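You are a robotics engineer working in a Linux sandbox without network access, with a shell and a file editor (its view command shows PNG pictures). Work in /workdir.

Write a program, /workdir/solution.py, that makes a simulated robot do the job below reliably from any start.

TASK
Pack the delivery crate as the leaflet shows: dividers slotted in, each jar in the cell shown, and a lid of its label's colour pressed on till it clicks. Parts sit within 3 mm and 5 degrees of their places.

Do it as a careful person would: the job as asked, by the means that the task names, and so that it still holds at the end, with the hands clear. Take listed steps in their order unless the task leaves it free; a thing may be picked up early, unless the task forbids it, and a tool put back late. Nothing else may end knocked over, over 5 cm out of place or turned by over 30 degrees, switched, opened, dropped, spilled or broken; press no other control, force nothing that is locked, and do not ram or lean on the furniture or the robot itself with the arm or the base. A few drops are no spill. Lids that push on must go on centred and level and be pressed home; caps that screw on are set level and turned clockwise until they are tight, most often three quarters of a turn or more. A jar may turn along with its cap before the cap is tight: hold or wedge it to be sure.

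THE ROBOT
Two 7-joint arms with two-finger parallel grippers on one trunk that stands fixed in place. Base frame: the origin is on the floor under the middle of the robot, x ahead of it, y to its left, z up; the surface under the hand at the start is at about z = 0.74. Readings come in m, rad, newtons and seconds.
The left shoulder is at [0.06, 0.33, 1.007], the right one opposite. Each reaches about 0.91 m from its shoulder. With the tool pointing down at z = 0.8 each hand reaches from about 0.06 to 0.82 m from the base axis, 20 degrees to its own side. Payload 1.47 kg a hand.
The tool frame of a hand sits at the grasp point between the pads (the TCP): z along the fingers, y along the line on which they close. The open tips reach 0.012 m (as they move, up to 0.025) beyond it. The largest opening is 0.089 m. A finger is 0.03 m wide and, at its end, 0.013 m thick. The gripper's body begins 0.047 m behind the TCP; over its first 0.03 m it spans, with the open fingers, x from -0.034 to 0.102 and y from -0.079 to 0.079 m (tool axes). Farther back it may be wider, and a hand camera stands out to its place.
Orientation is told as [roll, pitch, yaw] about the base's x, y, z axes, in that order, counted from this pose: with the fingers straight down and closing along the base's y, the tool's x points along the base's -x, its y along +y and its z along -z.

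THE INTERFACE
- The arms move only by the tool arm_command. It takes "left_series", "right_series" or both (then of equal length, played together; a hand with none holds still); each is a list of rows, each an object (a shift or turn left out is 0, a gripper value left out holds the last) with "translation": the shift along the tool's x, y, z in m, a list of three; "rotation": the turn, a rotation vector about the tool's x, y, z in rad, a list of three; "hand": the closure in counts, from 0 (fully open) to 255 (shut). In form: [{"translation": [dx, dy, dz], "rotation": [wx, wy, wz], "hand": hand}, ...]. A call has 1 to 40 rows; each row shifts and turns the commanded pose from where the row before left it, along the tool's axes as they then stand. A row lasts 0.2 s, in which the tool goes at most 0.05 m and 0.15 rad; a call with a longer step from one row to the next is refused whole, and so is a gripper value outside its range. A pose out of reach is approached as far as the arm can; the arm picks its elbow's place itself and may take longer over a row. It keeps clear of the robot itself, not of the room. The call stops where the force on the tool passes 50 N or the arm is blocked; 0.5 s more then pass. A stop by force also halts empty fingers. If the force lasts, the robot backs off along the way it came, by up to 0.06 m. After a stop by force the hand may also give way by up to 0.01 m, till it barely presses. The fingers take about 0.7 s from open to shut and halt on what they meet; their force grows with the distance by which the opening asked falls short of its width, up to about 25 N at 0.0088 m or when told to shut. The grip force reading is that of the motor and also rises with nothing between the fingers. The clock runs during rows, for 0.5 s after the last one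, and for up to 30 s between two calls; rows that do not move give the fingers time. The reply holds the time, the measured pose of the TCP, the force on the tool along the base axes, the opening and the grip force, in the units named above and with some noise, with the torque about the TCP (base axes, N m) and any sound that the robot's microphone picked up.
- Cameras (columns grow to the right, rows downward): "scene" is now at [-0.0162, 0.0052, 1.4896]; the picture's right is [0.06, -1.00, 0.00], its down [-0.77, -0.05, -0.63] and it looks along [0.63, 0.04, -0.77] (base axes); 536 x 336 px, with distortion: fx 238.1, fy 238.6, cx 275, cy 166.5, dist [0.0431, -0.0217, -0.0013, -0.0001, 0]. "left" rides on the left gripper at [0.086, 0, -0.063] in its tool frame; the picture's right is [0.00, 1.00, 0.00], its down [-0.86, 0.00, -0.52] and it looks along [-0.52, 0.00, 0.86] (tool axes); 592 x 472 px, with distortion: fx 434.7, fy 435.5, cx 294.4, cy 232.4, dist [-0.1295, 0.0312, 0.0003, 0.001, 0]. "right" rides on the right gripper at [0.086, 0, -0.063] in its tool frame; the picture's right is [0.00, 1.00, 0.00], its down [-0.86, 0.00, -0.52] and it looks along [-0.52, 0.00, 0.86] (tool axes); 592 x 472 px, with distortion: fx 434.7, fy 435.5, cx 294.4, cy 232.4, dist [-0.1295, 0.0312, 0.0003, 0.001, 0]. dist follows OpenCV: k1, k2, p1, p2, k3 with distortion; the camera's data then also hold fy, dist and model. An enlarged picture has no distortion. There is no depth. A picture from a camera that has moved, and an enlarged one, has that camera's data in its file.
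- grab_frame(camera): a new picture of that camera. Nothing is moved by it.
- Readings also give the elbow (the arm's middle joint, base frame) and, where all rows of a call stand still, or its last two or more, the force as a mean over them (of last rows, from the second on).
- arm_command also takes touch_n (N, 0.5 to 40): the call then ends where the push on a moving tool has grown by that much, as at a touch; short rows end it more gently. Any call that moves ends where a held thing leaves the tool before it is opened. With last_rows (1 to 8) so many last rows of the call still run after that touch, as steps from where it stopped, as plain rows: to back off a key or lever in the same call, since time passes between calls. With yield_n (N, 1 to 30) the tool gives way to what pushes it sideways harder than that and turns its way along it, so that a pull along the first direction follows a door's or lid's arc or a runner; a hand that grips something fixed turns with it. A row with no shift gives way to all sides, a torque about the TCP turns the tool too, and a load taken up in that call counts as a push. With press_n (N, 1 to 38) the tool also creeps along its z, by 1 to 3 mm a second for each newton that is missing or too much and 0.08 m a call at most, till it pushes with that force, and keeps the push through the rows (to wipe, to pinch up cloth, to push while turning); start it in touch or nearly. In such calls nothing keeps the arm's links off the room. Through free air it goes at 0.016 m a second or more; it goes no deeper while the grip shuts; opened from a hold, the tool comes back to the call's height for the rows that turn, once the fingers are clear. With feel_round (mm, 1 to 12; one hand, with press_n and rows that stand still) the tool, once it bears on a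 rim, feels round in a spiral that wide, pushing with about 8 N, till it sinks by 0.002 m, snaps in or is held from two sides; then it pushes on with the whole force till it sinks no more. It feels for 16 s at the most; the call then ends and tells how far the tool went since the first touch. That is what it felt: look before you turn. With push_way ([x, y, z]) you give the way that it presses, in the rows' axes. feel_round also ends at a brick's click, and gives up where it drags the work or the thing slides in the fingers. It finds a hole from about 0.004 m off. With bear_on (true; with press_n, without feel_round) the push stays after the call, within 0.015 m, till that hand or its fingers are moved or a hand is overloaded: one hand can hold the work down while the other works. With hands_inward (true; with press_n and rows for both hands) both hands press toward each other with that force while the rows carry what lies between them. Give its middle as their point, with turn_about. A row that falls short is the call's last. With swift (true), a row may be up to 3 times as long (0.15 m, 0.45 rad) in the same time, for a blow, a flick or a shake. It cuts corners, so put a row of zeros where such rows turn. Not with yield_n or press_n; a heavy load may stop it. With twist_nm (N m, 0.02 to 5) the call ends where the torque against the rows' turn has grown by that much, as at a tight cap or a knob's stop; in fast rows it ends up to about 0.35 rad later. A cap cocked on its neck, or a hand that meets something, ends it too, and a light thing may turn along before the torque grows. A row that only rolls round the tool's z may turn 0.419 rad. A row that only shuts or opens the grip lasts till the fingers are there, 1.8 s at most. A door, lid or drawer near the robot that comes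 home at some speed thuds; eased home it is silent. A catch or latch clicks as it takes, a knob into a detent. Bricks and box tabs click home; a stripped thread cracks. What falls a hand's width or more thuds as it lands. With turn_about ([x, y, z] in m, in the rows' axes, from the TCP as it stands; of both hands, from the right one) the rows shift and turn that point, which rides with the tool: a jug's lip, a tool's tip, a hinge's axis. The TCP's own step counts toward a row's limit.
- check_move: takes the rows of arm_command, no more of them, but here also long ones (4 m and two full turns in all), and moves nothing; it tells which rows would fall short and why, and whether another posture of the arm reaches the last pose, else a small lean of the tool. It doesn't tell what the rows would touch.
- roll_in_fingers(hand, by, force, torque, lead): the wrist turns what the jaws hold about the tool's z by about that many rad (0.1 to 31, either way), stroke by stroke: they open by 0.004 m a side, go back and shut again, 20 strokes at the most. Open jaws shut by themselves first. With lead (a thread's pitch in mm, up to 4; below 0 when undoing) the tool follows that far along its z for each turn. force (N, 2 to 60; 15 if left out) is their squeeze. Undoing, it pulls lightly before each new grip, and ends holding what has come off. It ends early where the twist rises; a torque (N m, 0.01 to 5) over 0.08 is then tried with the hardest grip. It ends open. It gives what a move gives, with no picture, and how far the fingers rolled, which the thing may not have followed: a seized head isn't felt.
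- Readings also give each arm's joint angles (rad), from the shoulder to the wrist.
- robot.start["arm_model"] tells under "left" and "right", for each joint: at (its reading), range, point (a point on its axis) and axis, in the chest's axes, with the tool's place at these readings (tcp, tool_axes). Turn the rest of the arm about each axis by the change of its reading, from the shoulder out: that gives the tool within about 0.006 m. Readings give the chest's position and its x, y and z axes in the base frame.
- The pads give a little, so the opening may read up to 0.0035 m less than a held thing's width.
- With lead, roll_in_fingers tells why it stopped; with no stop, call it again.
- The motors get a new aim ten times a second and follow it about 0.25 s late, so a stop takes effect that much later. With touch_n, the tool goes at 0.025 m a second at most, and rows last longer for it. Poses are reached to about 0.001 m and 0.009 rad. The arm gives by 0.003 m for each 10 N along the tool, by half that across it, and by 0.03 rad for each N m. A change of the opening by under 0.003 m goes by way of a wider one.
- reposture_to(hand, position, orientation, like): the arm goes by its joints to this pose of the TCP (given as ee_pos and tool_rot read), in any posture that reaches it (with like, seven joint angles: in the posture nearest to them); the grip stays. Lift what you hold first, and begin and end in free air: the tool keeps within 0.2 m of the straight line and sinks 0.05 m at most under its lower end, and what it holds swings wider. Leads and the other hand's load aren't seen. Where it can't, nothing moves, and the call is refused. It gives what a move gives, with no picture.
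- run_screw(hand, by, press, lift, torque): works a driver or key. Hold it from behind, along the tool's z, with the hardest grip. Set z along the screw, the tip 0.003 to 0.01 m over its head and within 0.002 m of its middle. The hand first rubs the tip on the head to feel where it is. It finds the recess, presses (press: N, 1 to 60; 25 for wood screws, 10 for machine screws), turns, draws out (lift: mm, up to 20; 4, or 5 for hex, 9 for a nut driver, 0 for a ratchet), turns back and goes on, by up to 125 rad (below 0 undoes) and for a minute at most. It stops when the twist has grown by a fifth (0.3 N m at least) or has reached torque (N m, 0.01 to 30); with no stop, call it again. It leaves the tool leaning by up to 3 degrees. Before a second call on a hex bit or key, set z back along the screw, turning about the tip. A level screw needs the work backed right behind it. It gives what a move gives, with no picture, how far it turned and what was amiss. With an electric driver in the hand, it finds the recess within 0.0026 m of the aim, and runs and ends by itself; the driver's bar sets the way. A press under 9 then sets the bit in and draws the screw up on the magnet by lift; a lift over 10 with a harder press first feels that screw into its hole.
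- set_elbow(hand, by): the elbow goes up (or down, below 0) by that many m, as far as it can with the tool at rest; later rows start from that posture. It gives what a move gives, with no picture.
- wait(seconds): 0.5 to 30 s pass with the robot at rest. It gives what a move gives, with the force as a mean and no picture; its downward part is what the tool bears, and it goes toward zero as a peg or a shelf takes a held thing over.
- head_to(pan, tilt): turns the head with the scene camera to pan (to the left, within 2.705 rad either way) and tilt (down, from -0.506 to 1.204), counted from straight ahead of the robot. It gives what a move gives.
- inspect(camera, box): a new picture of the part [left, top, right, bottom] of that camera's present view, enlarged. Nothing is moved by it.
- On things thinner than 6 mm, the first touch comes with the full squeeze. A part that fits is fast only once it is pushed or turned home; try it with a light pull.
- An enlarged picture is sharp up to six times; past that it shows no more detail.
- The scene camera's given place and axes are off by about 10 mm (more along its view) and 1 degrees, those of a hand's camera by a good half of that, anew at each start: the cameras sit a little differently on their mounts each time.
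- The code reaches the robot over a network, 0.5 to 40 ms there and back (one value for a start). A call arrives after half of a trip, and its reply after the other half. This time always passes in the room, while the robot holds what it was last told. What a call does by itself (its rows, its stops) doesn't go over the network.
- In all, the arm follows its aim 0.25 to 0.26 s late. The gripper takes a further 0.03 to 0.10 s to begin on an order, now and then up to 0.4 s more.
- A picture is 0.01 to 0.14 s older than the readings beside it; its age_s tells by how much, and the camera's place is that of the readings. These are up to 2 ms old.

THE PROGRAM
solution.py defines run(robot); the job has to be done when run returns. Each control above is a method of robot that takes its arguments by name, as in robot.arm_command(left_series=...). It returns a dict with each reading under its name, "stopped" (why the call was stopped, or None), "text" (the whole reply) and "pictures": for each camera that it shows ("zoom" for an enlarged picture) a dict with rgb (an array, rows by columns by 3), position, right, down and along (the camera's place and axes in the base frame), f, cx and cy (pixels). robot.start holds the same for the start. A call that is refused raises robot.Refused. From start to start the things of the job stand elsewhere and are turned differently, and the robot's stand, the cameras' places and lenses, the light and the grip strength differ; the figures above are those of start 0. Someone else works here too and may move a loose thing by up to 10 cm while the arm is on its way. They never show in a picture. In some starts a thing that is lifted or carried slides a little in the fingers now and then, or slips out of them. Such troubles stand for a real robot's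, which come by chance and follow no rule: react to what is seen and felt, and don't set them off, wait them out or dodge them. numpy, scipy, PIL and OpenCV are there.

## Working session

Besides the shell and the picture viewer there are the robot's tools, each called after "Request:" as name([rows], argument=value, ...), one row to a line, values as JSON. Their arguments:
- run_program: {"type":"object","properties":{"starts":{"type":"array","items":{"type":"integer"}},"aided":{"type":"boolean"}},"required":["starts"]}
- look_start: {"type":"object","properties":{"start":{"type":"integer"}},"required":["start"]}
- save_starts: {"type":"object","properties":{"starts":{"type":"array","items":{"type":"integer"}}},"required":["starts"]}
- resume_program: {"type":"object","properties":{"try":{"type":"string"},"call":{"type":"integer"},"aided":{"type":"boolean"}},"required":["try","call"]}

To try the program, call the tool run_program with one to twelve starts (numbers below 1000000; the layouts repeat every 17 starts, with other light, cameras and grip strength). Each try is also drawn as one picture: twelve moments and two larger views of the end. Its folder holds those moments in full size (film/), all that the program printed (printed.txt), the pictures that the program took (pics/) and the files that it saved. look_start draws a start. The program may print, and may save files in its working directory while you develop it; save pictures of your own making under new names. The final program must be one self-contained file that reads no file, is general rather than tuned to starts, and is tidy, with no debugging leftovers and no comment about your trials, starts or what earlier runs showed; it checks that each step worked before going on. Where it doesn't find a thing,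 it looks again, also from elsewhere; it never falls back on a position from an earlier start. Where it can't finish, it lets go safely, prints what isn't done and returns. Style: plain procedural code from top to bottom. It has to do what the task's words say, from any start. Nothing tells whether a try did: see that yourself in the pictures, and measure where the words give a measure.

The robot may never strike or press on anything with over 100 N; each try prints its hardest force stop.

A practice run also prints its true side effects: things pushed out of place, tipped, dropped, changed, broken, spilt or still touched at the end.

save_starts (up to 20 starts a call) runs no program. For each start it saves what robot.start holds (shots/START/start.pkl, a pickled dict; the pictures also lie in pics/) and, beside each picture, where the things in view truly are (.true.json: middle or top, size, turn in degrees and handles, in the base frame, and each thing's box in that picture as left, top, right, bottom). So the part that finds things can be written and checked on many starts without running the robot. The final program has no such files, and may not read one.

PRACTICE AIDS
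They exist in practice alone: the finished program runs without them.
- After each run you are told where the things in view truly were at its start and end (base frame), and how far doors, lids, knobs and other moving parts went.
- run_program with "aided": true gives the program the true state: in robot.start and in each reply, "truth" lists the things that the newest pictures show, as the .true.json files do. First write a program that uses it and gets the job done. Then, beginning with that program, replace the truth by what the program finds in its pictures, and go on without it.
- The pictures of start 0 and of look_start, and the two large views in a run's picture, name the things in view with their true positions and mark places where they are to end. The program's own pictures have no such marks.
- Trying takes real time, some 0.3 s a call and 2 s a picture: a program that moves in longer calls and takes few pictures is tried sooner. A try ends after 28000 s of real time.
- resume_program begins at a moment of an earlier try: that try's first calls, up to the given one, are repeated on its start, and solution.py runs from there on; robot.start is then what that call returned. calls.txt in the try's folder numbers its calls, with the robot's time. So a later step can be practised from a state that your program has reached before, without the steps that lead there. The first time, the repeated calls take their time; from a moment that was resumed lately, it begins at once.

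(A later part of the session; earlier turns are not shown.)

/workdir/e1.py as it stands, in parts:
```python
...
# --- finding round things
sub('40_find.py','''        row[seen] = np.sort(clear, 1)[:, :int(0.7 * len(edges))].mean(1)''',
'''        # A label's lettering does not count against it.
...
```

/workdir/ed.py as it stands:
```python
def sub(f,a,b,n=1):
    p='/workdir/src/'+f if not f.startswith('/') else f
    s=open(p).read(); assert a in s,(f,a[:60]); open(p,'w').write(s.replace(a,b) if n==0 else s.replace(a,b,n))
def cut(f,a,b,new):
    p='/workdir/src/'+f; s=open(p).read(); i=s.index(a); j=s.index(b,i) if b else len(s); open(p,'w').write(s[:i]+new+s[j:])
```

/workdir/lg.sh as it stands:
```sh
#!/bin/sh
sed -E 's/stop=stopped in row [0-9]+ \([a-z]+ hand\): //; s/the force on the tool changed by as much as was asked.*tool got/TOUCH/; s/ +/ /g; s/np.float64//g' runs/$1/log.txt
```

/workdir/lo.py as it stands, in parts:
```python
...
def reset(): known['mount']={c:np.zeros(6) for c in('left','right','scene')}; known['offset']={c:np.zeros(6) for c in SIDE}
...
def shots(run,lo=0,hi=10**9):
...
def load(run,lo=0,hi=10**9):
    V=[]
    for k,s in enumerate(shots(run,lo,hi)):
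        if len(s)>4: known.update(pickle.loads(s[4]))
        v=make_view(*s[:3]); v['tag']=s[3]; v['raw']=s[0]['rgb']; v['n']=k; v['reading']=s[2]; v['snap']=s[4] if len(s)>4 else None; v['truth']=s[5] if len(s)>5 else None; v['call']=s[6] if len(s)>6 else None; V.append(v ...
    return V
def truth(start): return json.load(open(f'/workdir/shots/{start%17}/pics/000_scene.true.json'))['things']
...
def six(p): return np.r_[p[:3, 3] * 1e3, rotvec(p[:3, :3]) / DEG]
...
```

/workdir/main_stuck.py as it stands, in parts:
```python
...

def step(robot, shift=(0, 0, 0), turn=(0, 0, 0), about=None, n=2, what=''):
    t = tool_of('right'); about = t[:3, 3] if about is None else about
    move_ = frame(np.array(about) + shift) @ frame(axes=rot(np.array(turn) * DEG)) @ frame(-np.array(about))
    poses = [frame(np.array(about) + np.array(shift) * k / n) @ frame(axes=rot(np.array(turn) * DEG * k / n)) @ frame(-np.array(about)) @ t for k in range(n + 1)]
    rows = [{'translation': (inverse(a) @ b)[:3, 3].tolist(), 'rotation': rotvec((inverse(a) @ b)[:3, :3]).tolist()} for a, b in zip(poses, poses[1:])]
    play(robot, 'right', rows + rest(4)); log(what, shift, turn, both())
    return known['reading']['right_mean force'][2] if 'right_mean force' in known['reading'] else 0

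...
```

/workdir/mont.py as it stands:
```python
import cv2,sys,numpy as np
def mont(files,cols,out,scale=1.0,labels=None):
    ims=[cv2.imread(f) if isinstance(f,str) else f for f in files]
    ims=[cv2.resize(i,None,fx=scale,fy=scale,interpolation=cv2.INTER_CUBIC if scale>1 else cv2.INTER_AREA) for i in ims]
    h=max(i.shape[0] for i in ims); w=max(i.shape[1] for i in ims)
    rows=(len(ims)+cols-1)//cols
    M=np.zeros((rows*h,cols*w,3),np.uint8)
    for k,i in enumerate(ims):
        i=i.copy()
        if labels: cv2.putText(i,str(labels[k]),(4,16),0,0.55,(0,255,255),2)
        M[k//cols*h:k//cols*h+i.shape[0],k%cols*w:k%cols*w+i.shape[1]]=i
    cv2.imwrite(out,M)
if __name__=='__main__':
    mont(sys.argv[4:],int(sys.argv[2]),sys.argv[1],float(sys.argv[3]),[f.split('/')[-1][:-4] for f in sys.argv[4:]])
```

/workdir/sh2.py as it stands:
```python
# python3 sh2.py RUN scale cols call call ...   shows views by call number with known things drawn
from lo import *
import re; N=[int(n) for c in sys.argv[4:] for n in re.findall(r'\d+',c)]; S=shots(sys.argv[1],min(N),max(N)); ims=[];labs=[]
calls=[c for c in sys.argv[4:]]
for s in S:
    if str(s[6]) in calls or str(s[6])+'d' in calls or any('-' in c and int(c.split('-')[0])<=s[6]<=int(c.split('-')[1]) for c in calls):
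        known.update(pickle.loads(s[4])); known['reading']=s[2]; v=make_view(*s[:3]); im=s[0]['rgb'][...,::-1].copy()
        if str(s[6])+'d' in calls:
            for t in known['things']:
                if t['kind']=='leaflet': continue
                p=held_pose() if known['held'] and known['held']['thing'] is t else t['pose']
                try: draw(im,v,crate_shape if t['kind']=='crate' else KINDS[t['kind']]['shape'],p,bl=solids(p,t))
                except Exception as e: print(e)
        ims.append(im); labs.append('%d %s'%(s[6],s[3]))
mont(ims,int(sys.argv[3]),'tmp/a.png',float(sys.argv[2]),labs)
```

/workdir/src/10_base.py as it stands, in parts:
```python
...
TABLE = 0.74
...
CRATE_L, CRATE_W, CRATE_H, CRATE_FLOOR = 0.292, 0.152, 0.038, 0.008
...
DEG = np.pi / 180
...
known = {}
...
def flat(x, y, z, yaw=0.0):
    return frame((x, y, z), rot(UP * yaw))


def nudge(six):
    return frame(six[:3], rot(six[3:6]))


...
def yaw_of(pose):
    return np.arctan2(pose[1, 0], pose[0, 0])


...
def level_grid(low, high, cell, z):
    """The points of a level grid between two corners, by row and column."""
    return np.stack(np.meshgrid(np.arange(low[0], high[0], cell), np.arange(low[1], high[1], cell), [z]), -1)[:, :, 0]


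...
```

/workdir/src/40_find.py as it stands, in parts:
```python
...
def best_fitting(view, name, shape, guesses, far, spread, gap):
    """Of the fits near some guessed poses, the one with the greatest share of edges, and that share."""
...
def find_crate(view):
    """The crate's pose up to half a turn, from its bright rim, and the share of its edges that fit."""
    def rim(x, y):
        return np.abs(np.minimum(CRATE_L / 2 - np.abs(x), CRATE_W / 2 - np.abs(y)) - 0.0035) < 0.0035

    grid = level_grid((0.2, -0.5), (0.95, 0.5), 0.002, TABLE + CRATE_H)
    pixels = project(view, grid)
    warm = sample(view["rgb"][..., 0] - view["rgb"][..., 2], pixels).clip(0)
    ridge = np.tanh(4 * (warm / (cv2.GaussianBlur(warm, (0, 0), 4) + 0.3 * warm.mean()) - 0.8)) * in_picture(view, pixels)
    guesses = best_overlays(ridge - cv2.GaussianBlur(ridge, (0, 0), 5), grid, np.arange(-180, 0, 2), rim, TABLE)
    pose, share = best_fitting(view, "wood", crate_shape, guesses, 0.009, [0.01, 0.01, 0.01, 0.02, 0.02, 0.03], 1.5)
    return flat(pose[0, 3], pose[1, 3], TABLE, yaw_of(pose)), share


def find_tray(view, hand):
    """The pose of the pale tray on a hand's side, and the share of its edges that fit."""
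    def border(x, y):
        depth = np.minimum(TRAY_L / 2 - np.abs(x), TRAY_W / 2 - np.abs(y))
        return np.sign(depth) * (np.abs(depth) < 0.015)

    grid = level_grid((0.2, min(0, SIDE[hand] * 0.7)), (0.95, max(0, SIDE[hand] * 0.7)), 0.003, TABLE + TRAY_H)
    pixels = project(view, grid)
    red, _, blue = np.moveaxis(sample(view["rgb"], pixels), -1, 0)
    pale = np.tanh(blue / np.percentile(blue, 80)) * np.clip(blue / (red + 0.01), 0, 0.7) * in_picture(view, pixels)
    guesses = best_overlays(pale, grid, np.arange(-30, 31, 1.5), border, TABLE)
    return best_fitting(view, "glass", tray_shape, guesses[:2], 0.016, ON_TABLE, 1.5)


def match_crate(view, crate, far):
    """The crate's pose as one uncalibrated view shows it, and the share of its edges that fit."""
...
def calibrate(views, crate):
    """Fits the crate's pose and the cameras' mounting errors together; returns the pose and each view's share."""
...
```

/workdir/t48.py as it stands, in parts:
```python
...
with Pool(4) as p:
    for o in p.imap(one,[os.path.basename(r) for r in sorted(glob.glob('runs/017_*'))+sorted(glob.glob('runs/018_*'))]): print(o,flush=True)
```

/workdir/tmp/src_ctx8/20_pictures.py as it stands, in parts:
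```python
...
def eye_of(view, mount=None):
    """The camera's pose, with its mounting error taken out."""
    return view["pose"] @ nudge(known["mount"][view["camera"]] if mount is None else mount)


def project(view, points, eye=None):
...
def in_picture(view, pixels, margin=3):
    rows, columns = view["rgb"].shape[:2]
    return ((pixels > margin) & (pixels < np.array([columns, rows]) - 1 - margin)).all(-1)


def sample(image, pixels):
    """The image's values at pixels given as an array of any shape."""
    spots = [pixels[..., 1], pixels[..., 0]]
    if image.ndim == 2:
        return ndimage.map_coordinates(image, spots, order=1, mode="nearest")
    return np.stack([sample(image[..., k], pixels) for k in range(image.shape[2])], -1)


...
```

Request:
run_program(starts=[14,31,48,65,82,99], aided=true)

```text
start 14: the program ran to its end; ended at 435 s after 147 calls; force stops 0; side effects: none; picture: runs/019_start14/film.png
truly, at the start (base frame, m): delivery crate middle [0.499, 0.017, 0.759], turned 89.0 degrees; long divider middle [0.638, 0.007, 0.767], turned -85.0 degrees; short divider middle [0.673, 0.01, 0.767], turned -85.0 degrees; short divider middle [0.709, 0.013, 0.767], turned -85.0 degrees; short divider middle [0.745, 0.016, 0.767], turned -85.0 degrees; yellow label jar middle [0.593, 0.347, 0.783], turned -163.0 degrees; red label jar middle [0.5, 0.399, 0.783], turned -90.0 degrees; green label jar middle [0.681, 0.209, 0.783], turned 163.0 degrees; blue label jar middle [0.737, 0.327, 0.783], turned 128.0 degrees; green label jar middle [0.596, 0.482, 0.779], turned 152.0 degrees; yellow label jar middle [0.76, 0.138, 0.779], turned -78.0 degrees; blue label jar middle [0.591, 0.218, 0.783], turned -64.0 degrees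; red label jar middle [0.479, 0.28, 0.783], turned 66.0 degrees; yellow jar lid middle [0.5, -0.315, 0.751], turned -90.0 degrees; red jar lid middle [0.7, -0.231, 0.751], turned -90.0 degrees; green jar lid middle [0.646, -0.449, 0.752], turned 0.0 degrees
truly, at the end (base frame, m): delivery crate middle [0.499, 0.017, 0.759], turned 89.0 degrees; long divider middle [0.638, 0.007, 0.767], turned -85.0 degrees; short divider middle [0.673, 0.01, 0.767], turned -85.0 degrees; short divider middle [0.709, 0.013, 0.767], turned -85.0 degrees; short divider middle [0.745, 0.016, 0.767], turned -85.0 degrees; yellow label jar middle [0.593, 0.347, 0.783], turned -163.0 degrees; red label jar middle [0.5, 0.399, 0.783], turned -90.0 degrees; green label jar middle [0.681, 0.209, 0.783], turned 163.0 degrees; blue label jar middle [0.737, 0.327, 0.783], turned 128.0 degrees; green label jar middle [0.596, 0.482, 0.779], turned 152.0 degrees; yellow label jar middle [0.76, 0.138, 0.779], turned -78.0 degrees; blue label jar middle [0.591, 0.218, 0.783], turned -64.0 degrees; red label jar middle [0.479, 0.28, 0.783], turned 66.0 degrees; yellow jar lid middle [0.503, -0.319, 0.751], turned -91.0 degrees; red jar lid middle [0.704, -0.237, 0.751], turned -91.0 degrees; green jar lid middle [0.646, -0.448, 0.759], turned 1.0 degrees

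start 31: the program ran to its end; ended at 216 s after 95 calls; force stops 0; side effects: cr lids is still touched; cr lid2 is still touched; picture: runs/019_start31/film.png
truly, at the start (base frame, m): delivery crate middle [0.499, 0.017, 0.759], turned 89.0 degrees; long divider middle [0.638, 0.007, 0.767], turned -85.0 degrees; short divider middle [0.673, 0.01, 0.767], turned -85.0 degrees; short divider middle [0.709, 0.013, 0.767], turned -85.0 degrees; short divider middle [0.745, 0.016, 0.767], turned -85.0 degrees; yellow label jar middle [0.593, 0.347, 0.783], turned -163.0 degrees; red label jar middle [0.5, 0.399, 0.783], turned -90.0 degrees; green label jar middle [0.681, 0.209, 0.783], turned 163.0 degrees; blue label jar middle [0.737, 0.327, 0.783], turned 128.0 degrees; green label jar middle [0.596, 0.482, 0.779], turned 152.0 degrees; yellow label jar middle [0.76, 0.138, 0.779], turned -78.0 degrees; blue label jar middle [0.591, 0.218, 0.783], turned -64.0 degrees; red label jar middle [0.479, 0.28, 0.783], turned 66.0 degrees; yellow jar lid middle [0.5, -0.315, 0.751], turned -90.0 degrees; red jar lid middle [0.7, -0.231, 0.751], turned -90.0 degrees; green jar lid middle [0.646, -0.449, 0.752], turned 0.0 degrees
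truly, at the end (base frame, m): delivery crate middle [0.499, 0.017, 0.759], turned 89.0 degrees; long divider middle [0.638, 0.007, 0.767], turned -85.0 degrees; short divider middle [0.673, 0.01, 0.767], turned -85.0 degrees; short divider middle [0.709, 0.013, 0.767], turned -85.0 degrees; short divider middle [0.745, 0.016, 0.767], turned -85.0 degrees; yellow label jar middle [0.593, 0.347, 0.783], turned -163.0 degrees; red label jar middle [0.5, 0.399, 0.783], turned -90.0 degrees; green label jar middle [0.681, 0.209, 0.783], turned 163.0 degrees; blue label jar middle [0.737, 0.327, 0.783], turned 128.0 degrees; green label jar middle [0.596, 0.482, 0.779], turned 152.0 degrees; yellow label jar middle [0.76, 0.138, 0.779], turned -78.0 degrees; blue label jar middle [0.591, 0.218, 0.783], turned -64.0 degrees; red label jar middle [0.479, 0.28, 0.783], turned 66.0 degrees; yellow jar lid middle [0.501, -0.32, 0.751], turned -90.0 degrees; red jar lid middle [0.701, -0.237, 0.751], turned -90.0 degrees; green jar lid middle [0.646, -0.454, 0.753], turned 0.0 degrees
Stopped because it slipped out of the fingers.

start 48: the program ran to its end; ended at 258 s after 119 calls; force stops 0; side effects: none; picture: runs/019_start48/film.png
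truly, at the start (base frame, m): delivery crate middle [0.499, 0.017, 0.759], turned 89.0 degrees; long divider middle [0.638, 0.007, 0.767], turned -85.0 degrees; short divider middle [0.673, 0.01, 0.767], turned -85.0 degrees; short divider middle [0.709, 0.013, 0.767], turned -85.0 degrees; short divider middle [0.745, 0.016, 0.767], turned -85.0 degrees; yellow label jar middle [0.593, 0.347, 0.783], turned -163.0 degrees; red label jar middle [0.5, 0.399, 0.783], turned -90.0 degrees; green label jar middle [0.681, 0.209, 0.783], turned 163.0 degrees; blue label jar middle [0.737, 0.327, 0.783], turned 128.0 degrees; green label jar middle [0.596, 0.482, 0.779], turned 152.0 degrees; yellow label jar middle [0.76, 0.138, 0.779], turned -78.0 degrees; blue label jar middle [0.591, 0.218, 0.783], turned -64.0 degrees; red label jar middle [0.479, 0.28, 0.783], turned 66.0 degrees; yellow jar lid middle [0.5, -0.315, 0.751], turned -90.0 degrees; red jar lid middle [0.7, -0.231, 0.751], turned -90.0 degrees; green jar lid middle [0.646, -0.449, 0.752], turned 0.0 degrees
truly, at the end (base frame, m): delivery crate middle [0.499, 0.017, 0.759], turned 89.0 degrees; long divider middle [0.638, 0.007, 0.767], turned -85.0 degrees; short divider middle [0.673, 0.01, 0.767], turned -85.0 degrees; short divider middle [0.709, 0.013, 0.767], turned -85.0 degrees; short divider middle [0.745, 0.016, 0.767], turned -85.0 degrees; yellow label jar middle [0.593, 0.347, 0.783], turned -163.0 degrees; red label jar middle [0.5, 0.399, 0.783], turned -90.0 degrees; green label jar middle [0.681, 0.209, 0.783], turned 163.0 degrees; blue label jar middle [0.737, 0.327, 0.783], turned 128.0 degrees; green label jar middle [0.596, 0.482, 0.779], turned 152.0 degrees; yellow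 label jar middle [0.76, 0.138, 0.779], turned -78.0 degrees; blue label jar middle [0.591, 0.218, 0.783], turned -64.0 degrees; red label jar middle [0.479, 0.28, 0.783], turned 66.0 degrees; yellow jar lid middle [0.502, -0.312, 0.751], turned -92.0 degrees; red jar lid middle [0.702, -0.23, 0.751], turned -90.0 degrees; green jar lid middle [0.646, -0.452, 0.752], turned -1.0 degrees
Stopped because it slipped out of the fingers.

start 65: the program ran to its end; ended at 304 s after 81 calls; force stops 0; side effects: none; picture: runs/019_start65/film.png
truly, at the start (base frame, m): delivery crate middle [0.499, 0.017, 0.759], turned 89.0 degrees; long divider middle [0.638, 0.007, 0.767], turned -85.0 degrees; short divider middle [0.673, 0.01, 0.767], turned -85.0 degrees; short divider middle [0.709, 0.013, 0.767], turned -85.0 degrees; short divider middle [0.745, 0.016, 0.767], turned -85.0 degrees; yellow label jar middle [0.593, 0.347, 0.783], turned -163.0 degrees; red label jar middle [0.5, 0.399, 0.783], turned -90.0 degrees; green label jar middle [0.681, 0.209, 0.783], turned 163.0 degrees; blue label jar middle [0.737, 0.327, 0.783], turned 128.0 degrees; green label jar middle [0.596, 0.482, 0.779], turned 152.0 degrees; yellow label jar middle [0.76, 0.138, 0.779], turned -78.0 degrees; blue label jar middle [0.591, 0.218, 0.783], turned -64.0 degrees; red label jar middle [0.479, 0.28, 0.783], turned 66.0 degrees; yellow jar lid middle [0.5, -0.315, 0.751], turned -90.0 degrees; red jar lid middle [0.7, -0.231, 0.751], turned -90.0 degrees; green jar lid middle [0.646, -0.449, 0.752], turned 0.0 degrees
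truly, at the end (base frame, m): delivery crate middle [0.499, 0.017, 0.759], turned 89.0 degrees; long divider middle [0.638, 0.007, 0.767], turned -85.0 degrees; short divider middle [0.673, 0.01, 0.767], turned -85.0 degrees; short divider middle [0.709, 0.013, 0.767], turned -85.0 degrees; short divider middle [0.745, 0.016, 0.767], turned -85.0 degrees; yellow label jar middle [0.593, 0.347, 0.783], turned -163.0 degrees; red label jar middle [0.5, 0.399, 0.783], turned -90.0 degrees; green label jar middle [0.681, 0.209, 0.783], turned 163.0 degrees; blue label jar middle [0.737, 0.327, 0.783], turned 128.0 degrees; green label jar middle [0.596, 0.482, 0.779], turned 152.0 degrees; yellow label jar middle [0.76, 0.138, 0.779], turned -78.0 degrees; blue label jar middle [0.591, 0.218, 0.783], turned -64.0 degrees; red label jar middle [0.479, 0.28, 0.783], turned 66.0 degrees; yellow jar lid middle [0.496, -0.318, 0.751], turned -89.0 degrees; red jar lid middle [0.695, -0.232, 0.751], turned -89.0 degrees; green jar lid middle [0.644, -0.449, 0.753], turned 1.0 degrees

start 82: the program ran to its end; ended at 24 s after 10 calls; force stops 0; side effects: none; picture: runs/019_start82/film.png
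truly, at the start (base frame, m): delivery crate middle [0.499, 0.017, 0.759], turned 89.0 degrees; long divider middle [0.638, 0.007, 0.767], turned -85.0 degrees; short divider middle [0.673, 0.01, 0.767], turned -85.0 degrees; short divider middle [0.709, 0.013, 0.767], turned -85.0 degrees; short divider middle [0.745, 0.016, 0.767], turned -85.0 degrees; yellow label jar middle [0.593, 0.347, 0.783], turned -163.0 degrees; red label jar middle [0.5, 0.399, 0.783], turned -90.0 degrees; green label jar middle [0.681, 0.209, 0.783], turned 163.0 degrees; blue label jar middle [0.737, 0.327, 0.783], turned 128.0 degrees; green label jar middle [0.596, 0.482, 0.779], turned 152.0 degrees; yellow label jar middle [0.76, 0.138, 0.779], turned -78.0 degrees; blue label jar middle [0.591, 0.218, 0.783], turned -64.0 degrees; red label jar middle [0.479, 0.28, 0.783], turned 66.0 degrees; yellow jar lid middle [0.5, -0.315, 0.751], turned -90.0 degrees; red jar lid middle [0.7, -0.231, 0.751], turned -90.0 degrees; green jar lid middle [0.646, -0.449, 0.752], turned 0.0 degrees
truly, at the end (base frame, m): delivery crate middle [0.499, 0.017, 0.759], turned 89.0 degrees; long divider middle [0.638, 0.007, 0.767], turned -85.0 degrees; short divider middle [0.673, 0.01, 0.767], turned -85.0 degrees; short divider middle [0.709, 0.013, 0.767], turned -85.0 degrees; short divider middle [0.745, 0.016, 0.767], turned -85.0 degrees; yellow label jar middle [0.593, 0.347, 0.783], turned -163.0 degrees; red label jar middle [0.5, 0.399, 0.783], turned -90.0 degrees; green label jar middle [0.681, 0.209, 0.783], turned 163.0 degrees; blue label jar middle [0.737, 0.327, 0.783], turned 128.0 degrees; green label jar middle [0.596, 0.482, 0.779], turned 152.0 degrees; yellow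 label jar middle [0.76, 0.138, 0.779], turned -78.0 degrees; blue label jar middle [0.591, 0.218, 0.783], turned -64.0 degrees; red label jar middle [0.479, 0.28, 0.783], turned 66.0 degrees; yellow jar lid middle [0.5, -0.315, 0.751], turned -90.0 degrees; red jar lid middle [0.7, -0.231, 0.751], turned -90.0 degrees; green jar lid middle [0.646, -0.449, 0.752], turned 0.0 degrees
Stopped because the crate is not in sight.

start 99: the program ran to its end; ended at 225 s after 94 calls; force stops 0; side effects: cr lids is still touched; picture: runs/019_start99/film.png
truly, at the start (base frame, m): delivery crate middle [0.499, 0.017, 0.759], turned 89.0 degrees; long divider middle [0.638, 0.007, 0.767], turned -85.0 degrees; short divider middle [0.673, 0.01, 0.767], turned -85.0 degrees; short divider middle [0.709, 0.013, 0.767], turned -85.0 degrees; short divider middle [0.745, 0.016, 0.767], turned -85.0 degrees; yellow label jar middle [0.593, 0.347, 0.783], turned -163.0 degrees; red label jar middle [0.5, 0.399, 0.783], turned -90.0 degrees; green label jar middle [0.681, 0.209, 0.783], turned 163.0 degrees; blue label jar middle [0.737, 0.327, 0.783], turned 128.0 degrees; green label jar middle [0.596, 0.482, 0.779], turned 152.0 degrees; yellow label jar middle [0.76, 0.138, 0.779], turned -78.0 degrees; blue label jar middle [0.591, 0.218, 0.783], turned -64.0 degrees; red label jar middle [0.479, 0.28, 0.783], turned 66.0 degrees; yellow jar lid middle [0.5, -0.315, 0.751], turned -90.0 degrees; red jar lid middle [0.7, -0.231, 0.751], turned -90.0 degrees; green jar lid middle [0.646, -0.449, 0.752], turned 0.0 degrees
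truly, at the end (base frame, m): delivery crate middle [0.499, 0.017, 0.759], turned 89.0 degrees; long divider middle [0.638, 0.007, 0.767], turned -85.0 degrees; short divider middle [0.673, 0.01, 0.767], turned -85.0 degrees; short divider middle [0.709, 0.013, 0.767], turned -85.0 degrees; short divider middle [0.745, 0.016, 0.767], turned -85.0 degrees; yellow label jar middle [0.593, 0.347, 0.783], turned -163.0 degrees; red label jar middle [0.5, 0.399, 0.783], turned -90.0 degrees; green label jar middle [0.681, 0.209, 0.783], turned 163.0 degrees; blue label jar middle [0.737, 0.327, 0.783], turned 128.0 degrees; green label jar middle [0.596, 0.482, 0.779], turned 152.0 degrees; yellow label jar middle [0.76, 0.138, 0.779], turned -78.0 degrees; blue label jar middle [0.591, 0.218, 0.783], turned -64.0 degrees; red label jar middle [0.479, 0.28, 0.783], turned 66.0 degrees; yellow jar lid middle [0.497, -0.326, 0.751], turned -87.0 degrees; red jar lid middle [0.692, -0.23, 0.751], turned -87.0 degrees; green jar lid middle [0.65, -0.45, 0.755], turned 3.0 degrees
Stopped because it slipped out of the fingers.
```

```bash
cd /workdir && ./lg.sh 019_start14 | sed -n '/grasp lid/,$p' | sed -E 's/\(0, 0, 0\) //; s/stop=None //g; s/ T=[^|]*$//' | cut -c1-150 | awk 'NR<22 || /wait|ease|test|down|thing/ || NR%3==0'; ./lg.sh 019_start82; ./lg.sh 018_start82 | head -3; python3 sh2.py 019_start82 1 3 1-10
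```

```text
 142.0 #51 grasp lid green right [ 645.61 -449.66 767.06] lean 0 yaw -180 room 8.0
 149.8 #55 thing lid [ 0.96 0.75 1.47 1.14 1.05 -0.01] [0.8] z 745.0
 156.8 #59 shut [0.14 0.08 0.61] F=[0.12, -0.15, 0.25]
 156.8 #59 pin [ 535.17 -389.45 775.29 126.59 -68.1 61.15] 51.566201561774086 0.6365524021680318
 174.9 #63 pinned R [ 647.11 -453.33 768.84] F=[4.26, -4.57, -0.01] T=[0.03, -0.02, -0.19] w=54.4 g=28 | L F=[-9.86, 19.27, 30.09]
 176.7 #64 pull (0, 0, 0.003) R [ 647.11 -453.33 768.84] F=[7.09, -5.52, -4.67] T=[0.0, -0.15, -0.24] w=54.4 g=28 | L F=[-11.71, 23.65, 35.98]
 178.4 #65 pull (0, 0, 0.003) R [ 647.01 -453.33 768.94] F=[10.6, -7.15, -10.05] T=[0.02, -0.2, -0.25] w=54.4 g=28 | L F=[-12.67, 24.06, 36.82]
 180.1 #66 pull (0, 0, 0.003) R [ 646.51 -454.73 769.04] F=[12.4, -8.3, -15.16] T=[-0.02, -0.22, -0.25] w=54.4 g=27 | L F=[-10.09, 20.11, 35.38]
 181.8 #67 pull (0, 0, 0.003) R [ 646.31 -455.13 771.04] F=[12.84, -8.85, -19.98] T=[-0.07, -0.15, -0.26] w=54.4 g=28 | L F=[-10.56, 20.05, 36.12]
 183.6 #68 pull (0, 0, 0.0015) R [ 645.81 -455.03 771.84] F=[12.89, -8.63, -20.31] T=[-0.04, -0.23, -0.22] w=54.4 g=27 | L F=[-10.99, 20.62, 36.93]
 185.3 #69 pull (0, 0, 0.0015) R [ 645.71 -455.23 773.54] F=[12.72, -8.72, -20.71] T=[-0.03, -0.2, -0.23] w=54.4 g=28 | L F=[-11.3, 21.24, 37.56]
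 187.0 #70 pull (0, 0, 0.0015) R [ 645.41 -455.33 774.94] F=[12.63, -8.76, -20.93] T=[-0.02, -0.23, -0.24] w=54.4 g=28 | L F=[-10.99, 19.5, 37.32]
 188.8 #71 pull (0, 0, 0.0015) R [ 645.41 -455.33 775.04] F=[11.07, -8.57, -21.02] T=[-0.01, -0.21, -0.24] w=54.4 g=28 | L F=[-10.86, 19.22, 37.09]
 190.5 #72 pull (0, 0, 0.0015) R [ 644.91 -455.53 776.54] F=[11.21, -8.9, -21.36] T=[-0.02, -0.25, -0.22] w=54.4 g=28 | L F=[-11.64, 20.53, 38.04]
 192.2 #73 pull (0, 0, 0.0015) R [ 644.71 -455.53 777.94] F=[10.57, -8.51, -20.98] T=[-0.03, -0.18, -0.21] w=54.4 g=28 | L F=[-9.27, 16.93, 36.37]
 193.9 #74 pull (0, 0, 0.0015) R [ 644.61 -455.53 779.64] F=[11.46, -8.88, -21.11] T=[-0.06, -0.21, -0.18] w=54.4 g=27 | L F=[-10.2, 18.16, 37.19]
 195.7 #75 pull (0, 0, 0.0015) R [ 644.61 -455.53 779.74] F=[9.66, -8.53, -21.27] T=[-0.08, -0.21, -0.19] w=54.4 g=28 | L F=[-9.97, 17.9, 37.06]
 197.4 #76 pull (0, 0, 0.0015) R [ 644.21 -455.43 781.34] F=[9.88, -8.72, -21.95] T=[-0.05, -0.22, -0.14] w=54.4 g=28 | L F=[-10.78, 19.08, 38.32]
 199.1 #77 pull (0, 0, 0.0015) R [ 643.91 -455.53 782.44] F=[9.68, -8.47, -21.51] T=[-0.07, -0.2, -0.14] w=54.4 g=28 | L F=[-9.21, 16.85, 36.9]
 229.8 #80 wait R [ 643.16 -455.36 782.8 ] F=[8.34, -8.58, -20.29] T=[-0.14, -0.11, -0.11] w=54.4 g=28 | L F=[-7.56, 14.57, 35.66]
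 231.5 #81 pull (0, 0, 0.0015) R [ 643.06 -455.56 784. ] F=[7.56, -8.35, -20.48] T=[-0.17, -0.16, -0.13] w=54.4 g=27 | L F=[-7.09, 13.79, 35.24]
 236.7 #84 pull (0, 0, 0.0015) R [ 642.56 -455.66 786.7 ] F=[6.15, -8.65, -21.83] T=[-0.15, -0.11, -0.06] w=54.4 g=28 | L F=[-8.41, 15.73, 36.91]
 268.9 #86 wait R [ 638.06 -453.36 790. ] F=[3.34, -8.87, -20.43] T=[-0.27, -0.03, 0.1] w=54.4 g=28 | L F=[-7.6, 14.94, 36.54]
 270.6 #87 pull (0, 0, 0.0015) R [ 637.76 -453.36 790.5 ] F=[-5.55, -6.45, -15.13] T=[-0.29, -0.08, 0.08] w=54.4 g=28 | L F=[-5.27, 12.59, 34.55]
 276.6 #90 pull (0, 0, 0.003) R [ 646.76 -448.56 813. ] F=[0.03, -0.22, 0.15] T=[-0.01, -0.01, -0.01] w=54.4 g=28 | L F=[-2.69, 10.17, 34.65]
 281.8 #93 pull (0, 0, 0.003) R [ 646.56 -448.96 821.7 ] F=[-0.27, 0.3, -0.27] T=[0.0, 0.0, -0.01] w=54.4 g=28 | L F=[-2.7, 9.82, 34.7]
 287.0 #96 pull (0, 0, 0.003) R [ 646.56 -448.46 830.8 ] F=[-0.01, 0.01, -0.22] T=[0.0, 0.0, -0.01] w=54.4 g=28 | L F=[-2.71, 9.91, 34.32]
 292.1 #99 pull (0, 0, 0.003) R [ 647.26 -448.56 839.5 ] F=[0.21, 0.26, 0.08] T=[-0.01, 0.0, 0.01] w=54.4 g=28 | L F=[-2.34, 9.64, 34.44]
 324.4 #101 wait R [ 647.16 -448.76 842.4 ] F=[0.02, 0.07, -0.05] T=[0.0, -0.01, 0.01] w=54.4 g=28 | L F=[-1.95, 9.09, 34.3]
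 326.1 #102 pull (0, 0, 0.003) R [ 647.16 -448.76 845.5 ] F=[0.13, -0.3, -0.09] T=[0.0, -0.01, -0.02] w=54.4 g=28 | L F=[-1.63, 8.42, 34.01]
 331.3 #105 pull (0, 0, 0.003) R [ 646.56 -449.06 854.8 ] F=[0.03, -0.2, -0.16] T=[-0.02, -0.02, -0.04] w=54.4 g=28 | L F=[-1.59, 8.44, 33.83]
 336.5 #108 pull (0, 0, 0.003) R [ 646.76 -449.36 863.7 ] F=[-0.18, -0.02, -0.03] T=[-0.05, -0.04, -0.01] w=54.4 g=28 | L F=[-1.04, 8.21, 33.9]
 341.7 #111 pull (0, 0, 0.003) R [ 646.86 -448.36 872.2 ] F=[0.13, -0.1, -0.04] T=[-0.01, -0.02, -0.04] w=54.4 g=27 | L F=[-1.46, 8.14, 34.06]
 346.8 #114 pull (0, 0, 0.003) R [ 647.06 -449.16 881.4 ] F=[0.09, 0.09, 0.17] T=[0.02, 0.01, 0.02] w=54.4 g=28 | L F=[-1.19, 7.98, 34.24]
 379.1 #116 wait R [ 647.26 -449.16 884.3 ] F=[0.02, -0.02, -0.09] T=[-0.04, 0.01, 0.0] w=54.4 g=28 | L F=[-0.87, 7.46, 33.78]
 380.8 #117 pull (0, 0, 0.003) R [ 646.86 -448.96 887.7 ] F=[-0.09, 0.14, 0.03] T=[0.02, -0.02, 0.0] w=54.4 g=28 | L F=[-5.01, 14.6, 37.63]
 386.0 #120 pull (0, 0, 0.003) R [ 646.56 -448.46 896.3 ] F=[0.12, 0.19, -0.24] T=[0.01, 0.01, 0.01] w=54.4 g=28 | L F=[-5.42, 15.12, 37.79]
 391.2 #123 pull (0, 0, 0.003) R [ 646.36 -448.76 905.5 ] F=[0.13, 0.0, -0.05] T=[-0.01, -0.02, 0.0] w=54.4 g=28 | L F=[-5.24, 14.71, 37.48]
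 396.4 #126 pull (0, 0, 0.003) R [ 646.76 -448.96 914.4 ] F=[0.15, 0.06, -0.07] T=[-0.02, -0.03, -0.02] w=54.4 g=28 | L F=[-4.85, 14.62, 37.73]
 401.5 #129 pull (0, 0, 0.003) R [ 646.16 -449.16 923.2 ] F=[-0.08, -0.16, -0.12] T=[-0.01, 0.0, -0.03] w=54.4 g=27 | L F=[-4.61, 14.1, 37.28]
 405.9 #133 ease (0, 0, (-0.1454754673504337)) R [ 650.21 -449.06 787.31] F=[2.6, -0.76, 8.5] T=[-0.03, 0.09, 0.01] w=54.4 g=28 | L F=[-3.17, 12.09, 3
 411.7 #136 test R [ 645.41 -448.96 785.31] F=[2.54, 0.87, 4.06] T=[0.0, 0.06, -0.05] w=54.4 g=28 | L F=[0.11, -0.14, 0.29]
 413.7 #139 down R [ 646.29 -449.37 778.84] TOUCH F=[-0.6, -0.2, 1.3] T=[0.0, 0.0, 0.0] w=54.4 g=27 | L stop=stopped in row 7 (right hand): the force 
 434.8 #147 thing lid [ 0.64 -1.69 6.37 -6.49 0.03 0. ] [0.6 0.31] z 751.4
 0.0 #0 variant 4
 9.2 #4 TROUBLE the crate is not in sight None 
 9.2 #5 TROUBLE the crate is not in sight None 
 9.2 #6 TROUBLE the crate is not in sight None 
 9.2 #7 TROUBLE the crate is not in sight None 
 9.2 #8 TROUBLE the crate is not in sight None 
 0.0 #0 variant 4
 39.8 #18 short [ 2.46 -2.6 -2.36 -0.2 -0.24 -0.3 ] [-0.131, 0.374, 1.016, 1.614, -0.328, 1.337, -0.634]
 59.6 #31 cal [498.46 18. 739.95 -0. -0. -90.62] [0.82 0.95 0.97 0.96 0.96 0.89 0.95 0.98 0.86 0.99 0.94]
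```

View /workdir/tmp/a.png

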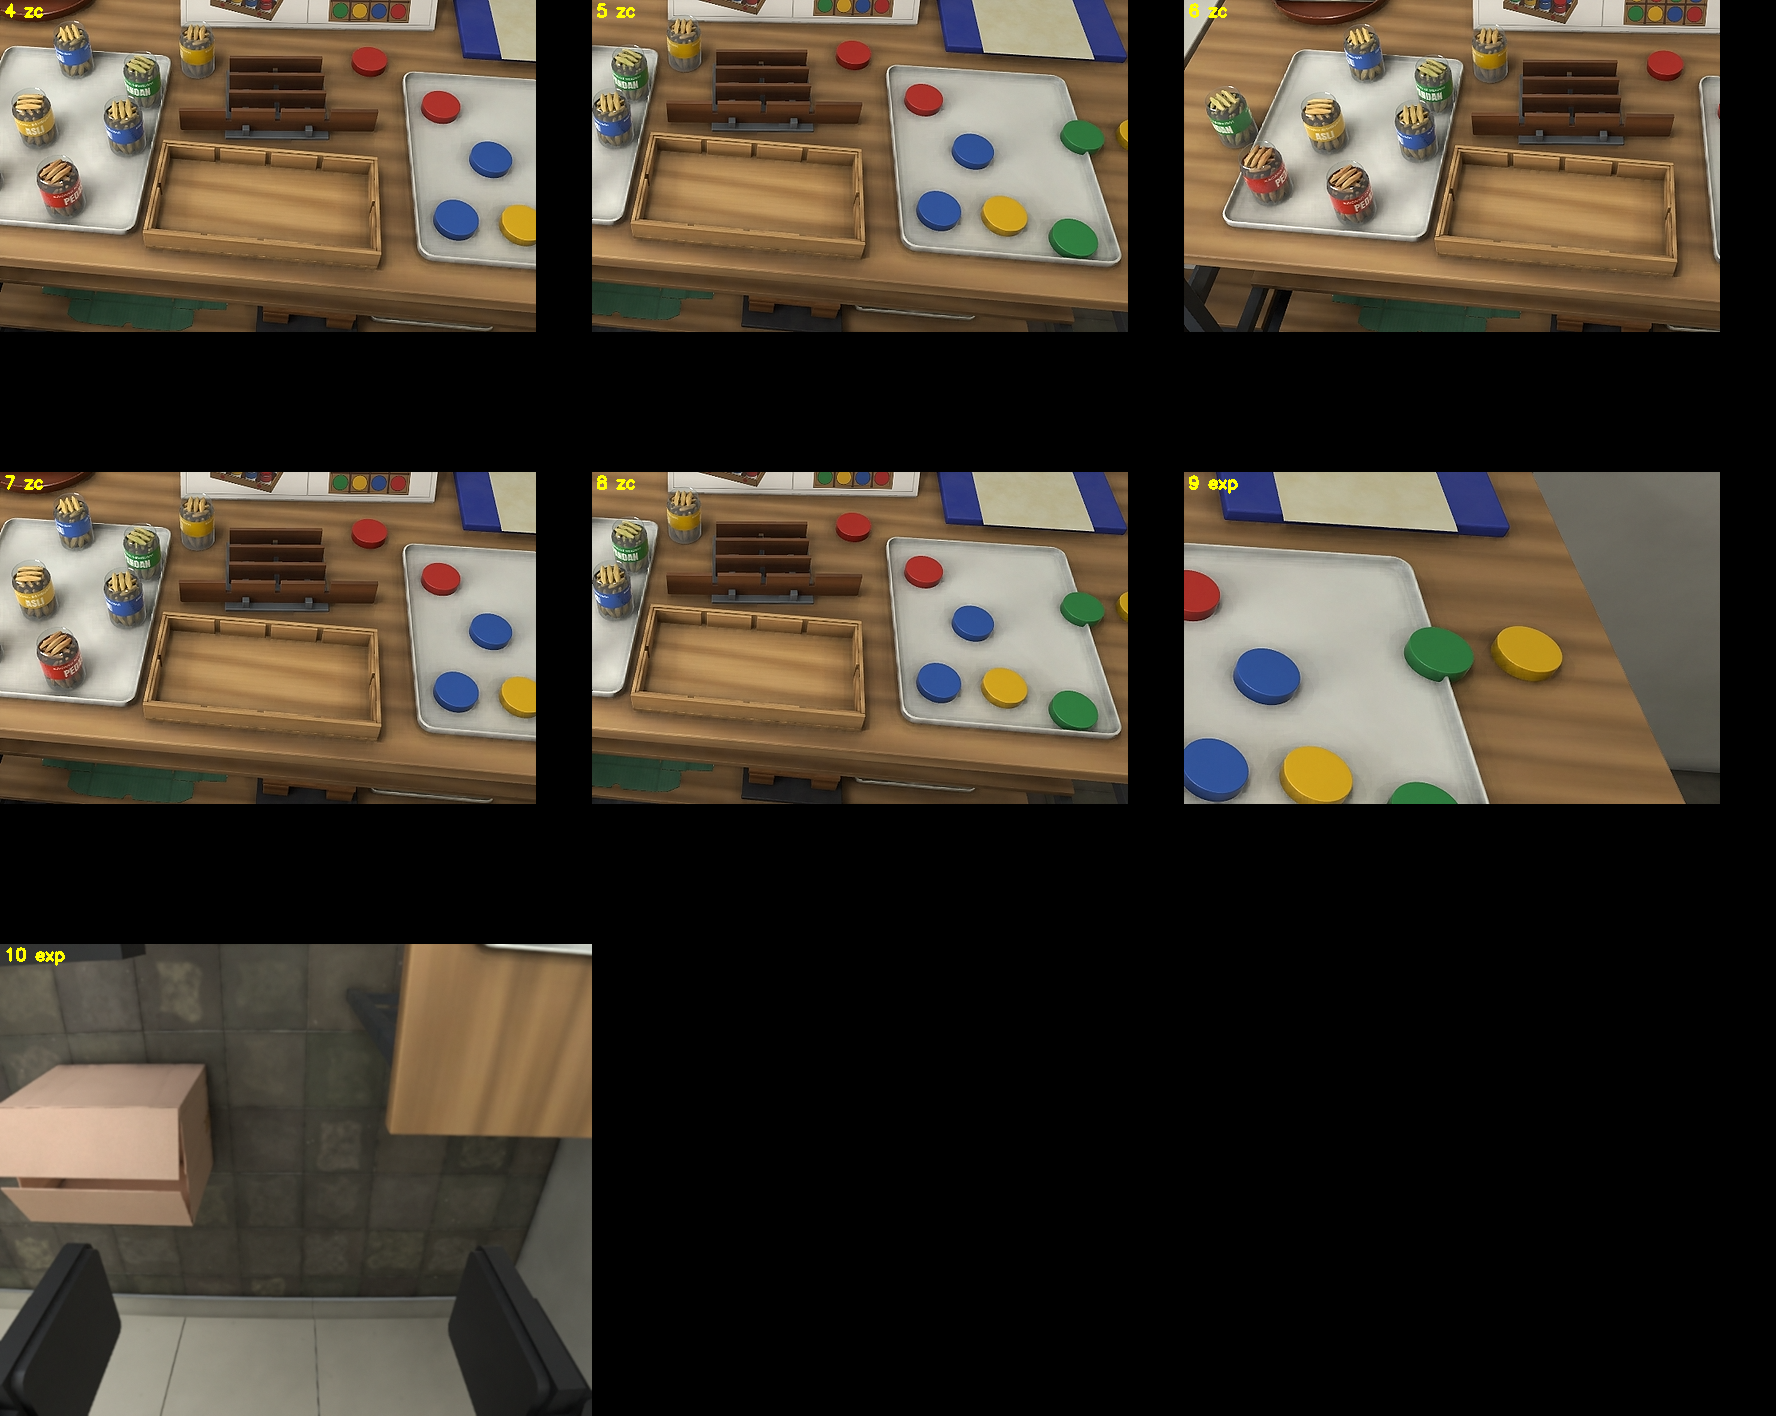

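```bash
cd /workdir && cat > t49.py <<'EOF'
exec(open("lo.py").read())
V=load('019_start82',1,6)+load('018_start82',1,6)
_bo=best_overlays
def best_overlays(*a):
    r=_bo(*a); print('  guesses',*[six(p)[[0,1,5]].round() for p in r]); return r
_rf=refit
def refit(*a,**k):
    r=_rf(*a,**k); print('    refit',six(r[0]),r[1]); return r
for v in V:
    if v['tag']=='zc':
        reset(); p,s=find_crate(v); print(v['call'],six(p),s, 'match',match_crate(v,flat(.499,.017,TABLE,89*DEG),0.036)[1] if v is V[0] else '')
EOF
python3 t49.py | cut -c1-150
```

```text
  guesses [ 494.   72. -178.] [428.   0. -92.] [602.   2. -86.] [568.   4. -84.]
    refit [ 495.07   72.26  741.16    0.3    -0.46 -179.8 ] [np.float64(0.37103174603174605)]
    refit [419.88   0.39 750.59  -0.95  -0.58 -90.27] [np.float64(0.4613899613899614)]
    refit [599.71   4.57 745.45  -2.02   1.   -89.34] [np.float64(0.4247104247104247)]
    refit [565.6    3.51 742.61  -0.81  -1.59 -86.43] [np.float64(0.32625482625482627)]
    refit [487.8    7.61 710.26   0.74   1.36  89.49] [np.float64(0.9401544401544402)]
    refit [487.47   7.6  710.71   0.77   1.4   89.49] [np.float64(0.9382239382239382)]
    refit [487.2    7.6  711.06   0.8    1.44  89.49] [np.float64(0.9362934362934363)]
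    refit [486.91   7.59 711.46   0.83   1.47  89.49] [np.float64(0.9343629343629344)]
    refit [464.35   0.25 748.91   1.28   1.61  89.55] [np.float64(0.611969111969112)]
    refit [455.17   0.05 751.06  -0.93  -0.05  89.26] [np.float64(0.6756756756756757)]
    refit [446.98   2.6  761.8   -0.41  -0.06  89.7 ] [np.float64(0.6138996138996139)]
    refit [441.13  -3.19 768.55  -1.87  -0.68  89.15] [np.float64(0.61003861003861)]
    refit [447.32  -6.37 784.15  -0.74   0.02  89.53] [np.float64(0.4942084942084942)]
4 [419.88   0.39 740.    -0.    -0.   -90.27] 0.4613899613899614 match 0.9401544401544402
  guesses [ 494.   72. -178.] [428.   2. -92.] [602.   4. -86.] [568.   4. -84.]
    refit [ 492.35   72.05  745.35   -0.22    0.43 -179.39] [np.float64(0.4087301587301587)]
    refit [420.26   0.52 750.21  -0.83  -0.51 -90.21] [np.float64(0.45366795366795365)]
    refit [600.65   5.07 744.06  -2.26   0.86 -89.14] [np.float64(0.4420849420849421)]
    refit [570.73   3.97 739.43  -1.75  -0.43 -86.9 ] [np.float64(0.3436293436293436)]
5 [420.26   0.52 740.    -0.    -0.   -90.21] 0.45366795366795365 match 
  guesses [ 494.   72. -178.] [428.   2. -92.] [568.   2. -86.] [ 498.   -6. -176.]
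    refit [ 492.69   72.28  744.01   -0.44    0.5  -179.43] [np.float64(0.3551587301587302)]
    refit [420.     0.38 751.09  -0.79  -0.77 -90.3 ] [np.float64(0.4671814671814672)]
    refit [572.06   3.97 738.72  -2.07  -0.08 -86.99] [np.float64(0.3552123552123552)]
    refit [ 499.72  -10.99  740.99   -0.23   -1.22 -174.3 ] [np.float64(0.2222222222222222)]
6 [420.     0.38 740.    -0.    -0.   -90.3 ] 0.4671814671814672 match 
  guesses [ 494.   72. -178.] [428.   0. -92.] [568.   2. -86.] [466.   0. -90.]
    refit [ 494.99   72.    741.16    0.23   -0.69 -179.91] [np.float64(0.3869047619047619)]
    refit [419.68   0.39 750.5   -1.08  -0.43 -90.26] [np.float64(0.4555984555984556)]
    refit [564.34   3.57 743.91  -0.61  -1.39 -86.29] [np.float64(0.33976833976833976)]
    refit [469.27   7.82 735.54  -3.09   3.12 -90.16] [np.float64(0.7606177606177607)]
4 [469.27   7.82 740.    -0.    -0.   -90.2 ] 0.7606177606177607 match 
```

```bash
cd /workdir && cat > t50.py <<'EOF'
exec(open("lo.py").read())
M={}
for r in sorted(glob.glob('runs/01[3-9]_*')):
    try:
        S=pickle.load(open(r+'/states.pkl','rb'))
        k=pickle.loads(next(iter(S.values()))[1]) if S else pickle.loads(shots(os.path.basename(r),40,60)[-1][4])
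        M[r.split('start')[1]]=k['mount']
    except Exception as e: pass
for c in ('scene','left','right'):
    A=np.array([np.r_[m[c][:3]*1e3,m[c][3:]/DEG] for m in M.values()]); print(c,len(A),'sd',A.std(0),'mean',A.mean(0),'\n  min',A.min(0),'max',A.max(0))
EOF
python3 t50.py
```

```text
scene 36 sd [3.46 5.51 8.88 0.64 0.41 0.5 ] mean [-1.05 -1.09 -3.52 -0.15 -0.07  0.04] 
  min [-10.47 -18.4  -18.84  -1.74  -0.88  -1.42] max [ 6.    8.09 15.19  1.49  1.16  1.  ]
left 36 sd [3.82 3.69 7.04 0.36 0.3  0.34] mean [ 0.85  0.94 -1.57 -0.16  0.03  0.05] 
  min [ -7.82  -6.37 -18.3   -1.01  -0.61  -0.64] max [ 9.81  8.9  11.45  0.75  0.95  0.7 ]
right 36 sd [4.47 3.55 6.82 0.39 0.35 0.35] mean [ 0.68  1.13 -1.04 -0.11 -0.05  0.02] 
  min [ -8.38  -5.88 -22.52  -1.18  -0.88  -0.87] max [ 8.48  9.15 14.57  0.75  0.62  0.91]
```

```bash
cd /workdir && cat > e3.py <<'EOF'
from ed import *
cut('40_find.py','''    grid = level_grid((0.2, -0.5), (0.95, 0.5), 0.002''','''def find_tray''','''    best = (None, -1)
    # To a camera that is not yet set right the table may seem higher or lower than it is.
    for z in TABLE + np.array([0, -0.02, 0.02, -0.04, 0.04]):
        grid = level_grid((0.2, -0.5), (0.95, 0.5), 0.002, z + CRATE_H)
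        pixels = project(view, grid)
        warm = sample(view["rgb"][..., 0] - view["rgb"][..., 2], pixels).clip(0)
        ridge = np.tanh(4 * (warm / (cv2.GaussianBlur(warm, (0, 0), 4) + 0.3 * warm.mean()) - 0.8)) * in_picture(view, pixels)
        guesses = best_overlays(ridge - cv2.GaussianBlur(ridge, (0, 0), 5), grid, np.arange(-180, 0, 2), rim, z)
        best = max(best, best_fitting(view, "wood", crate_shape, guesses, 0.009, [0.01, 0.01, 0.01, 0.02, 0.02, 0.03], 1.5), key=lambda one: one[1])
        if best[1] > 0.85:
            break
    pose, share = best
    sight = pose[:3, 3] - eye_of(view)[:3, 3]
    return flat(*(pose[:3, 3] + sight * (TABLE - pose[2, 3]) / sight[2]), yaw_of(pose)), share


''')
EOF
python3 e3.py; cat > t51.py <<'EOF'
exec(open("lo.py").read())
from multiprocessing import Pool
def one(a):
    run,seed=a
    V=[v for v in load(run,1,33) if v['tag'] in('zc','cal')]; k=max(i for i,v in enumerate(V) if v['tag']=='cal'); V=V[:k+2]
    mounts=pickle.loads(shots(run,36,60)[-1][4])['mount']; g=np.random.default_rng(seed)
    err={c:g.normal(size=6)*(np.array([.006,.006,.016,.012,.012,.012]) if c=='scene' else np.array([.004,.004,.0075,.007,.007,.007]))*1.5*(seed>0) for c in mounts}
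    if seed>0:
        for v in V: v['pose']=v['pose']@nudge(mounts[v['camera']])@nudge(err[v['camera']])
    known['mount']={c:np.zeros(6) for c in mounts}
    T=[t for t in truth(int(run.split('start')[1])) if 'crate' in t['name']][0]
    t=time.time(); crate,share=find_crate(V[0]); t=time.time()-t
    o='%s err z %s find %.2f %s %.0fs'%(run,np.array([e[2]*1e3 for e in err.values()]).round(),share,(crate[:2,3]-T['centre'][:2])*1e3,t)
    try:
        before,s=match_crate(V[0],crate,0.012); same=refit(V[-1:], "wood", crate_shape, before, [1e-4] * 6, reaches=(1.5,))[1][0]/s
        p,sh=calibrate(V[1:],crate); o+=' same %.2f cal %s min %.2f med %.2f'%(same,(p[:2,3]-T['centre'][:2])*1e3,min(sh),np.median(sh))
    except Exception as e: o+=repr(e)
    return o
runs=['018_start82']+[os.path.basename(r) for r in sorted(glob.glob('runs/017_*'))]
with Pool(2) as p:
    for o in p.imap(one,[(runs[0],0)]+[(r,k+1) for k,r in enumerate(runs)]): print(o,flush=True)
EOF
export OMP_NUM_THREADS=1 OPENBLAS_NUM_THREADS=1; time python3 t51.py; cat > t49.py <<'EOF'
exec(open("lo.py").read())
for v in load('019_start82',1,6):
    reset(); p,s=find_crate(v); print(v['call'],six(p),s)
EOF
python3 t49.py
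```

```text
018_start82 err z [ 0. -0. -0.] find 0.94 [-30.59  -9.39] 5s same 1.00 cal [-0.54  1.  ] min 0.82 med 0.95
018_start82 err z [  4.   4. -12.] find 0.94 [11.9   6.69] 7s same 1.00 cal [-0.54  1.01] min 0.82 med 0.95
017_start102 err z [-5.  3. 11.] find 0.96 [ 8.26 -4.74] 3s same 0.13 cal [-0.71  0.58] min 0.88 med 0.95
017_start103 err z [  5. -10. -25.] find 0.98 [-3.69 -8.16] 8s same 1.00 cal [-0.88 -0.21] min 0.84 med 0.97
017_start104 err z [ 19. -18. -36.] find 0.84 [33.77 29.94] 13s same 1.02 cal [-0.3  -0.77] min 0.92 med 0.96
017_start105 err z [-3.  8.  5.] find 0.97 [-51.57   3.74] 5s same 0.09 cal [-52.48   3.32] min 0.08 med 0.17
017_start107 err z [-29.   3. -14.] find 0.99 [20.5  -8.36] 9s same 0.99 cal [-0.1   1.57] min 0.23 med 0.33
017_start109 err z [-3. -6. -1.] find 0.97 [22.14 23.23] 2s same 0.15 cal [-0.38 -0.9 ] min 0.93 med 0.96
017_start111 err z [-15.  11. -16.] find 0.97 [-7.44 -6.09] 3s same 0.99 cal [-0.05  0.15] min 0.88 med 0.97
017_start113 err z [-19.  -4.  20.] find 0.98 [-22.36  10.68] 4s same 0.99 cal [-0.33  0.22] min 0.69 med 0.95
017_start114 err z [ -9.   5. -23.] find 0.97 [-23.85  -2.99] 3s same 0.11 cal [0.31 0.4 ] min 0.88 med 0.96
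017_start115 err z [14.  8. -9.] find 0.88 [  9.25 -17.3 ] 3s same 0.99 cal [-0.09  0.23] min 0.81 med 0.98
017_start116 err z [  8.  -1. -22.] find 0.86 [27.35  4.59] 8s same 0.09 cal [-0.17  0.53] min 0.84 med 0.93
017_start117 err z [11. -6. 17.] find 0.98 [-13.3    7.25] 5s same 0.99 cal [-0.62 -0.12] min 0.79 med 0.94
4 [468.38   7.63 740.    -0.    -0.   -90.53] 0.9382239382239382
5 [468.57   7.74 740.    -0.    -0.   -90.49] 0.9555984555984556
6 [468.49   7.72 740.    -0.    -0.   -90.5 ] 0.9555984555984556
real	3m22.454s
user	6m29.814s
sys	0m4.134s
```

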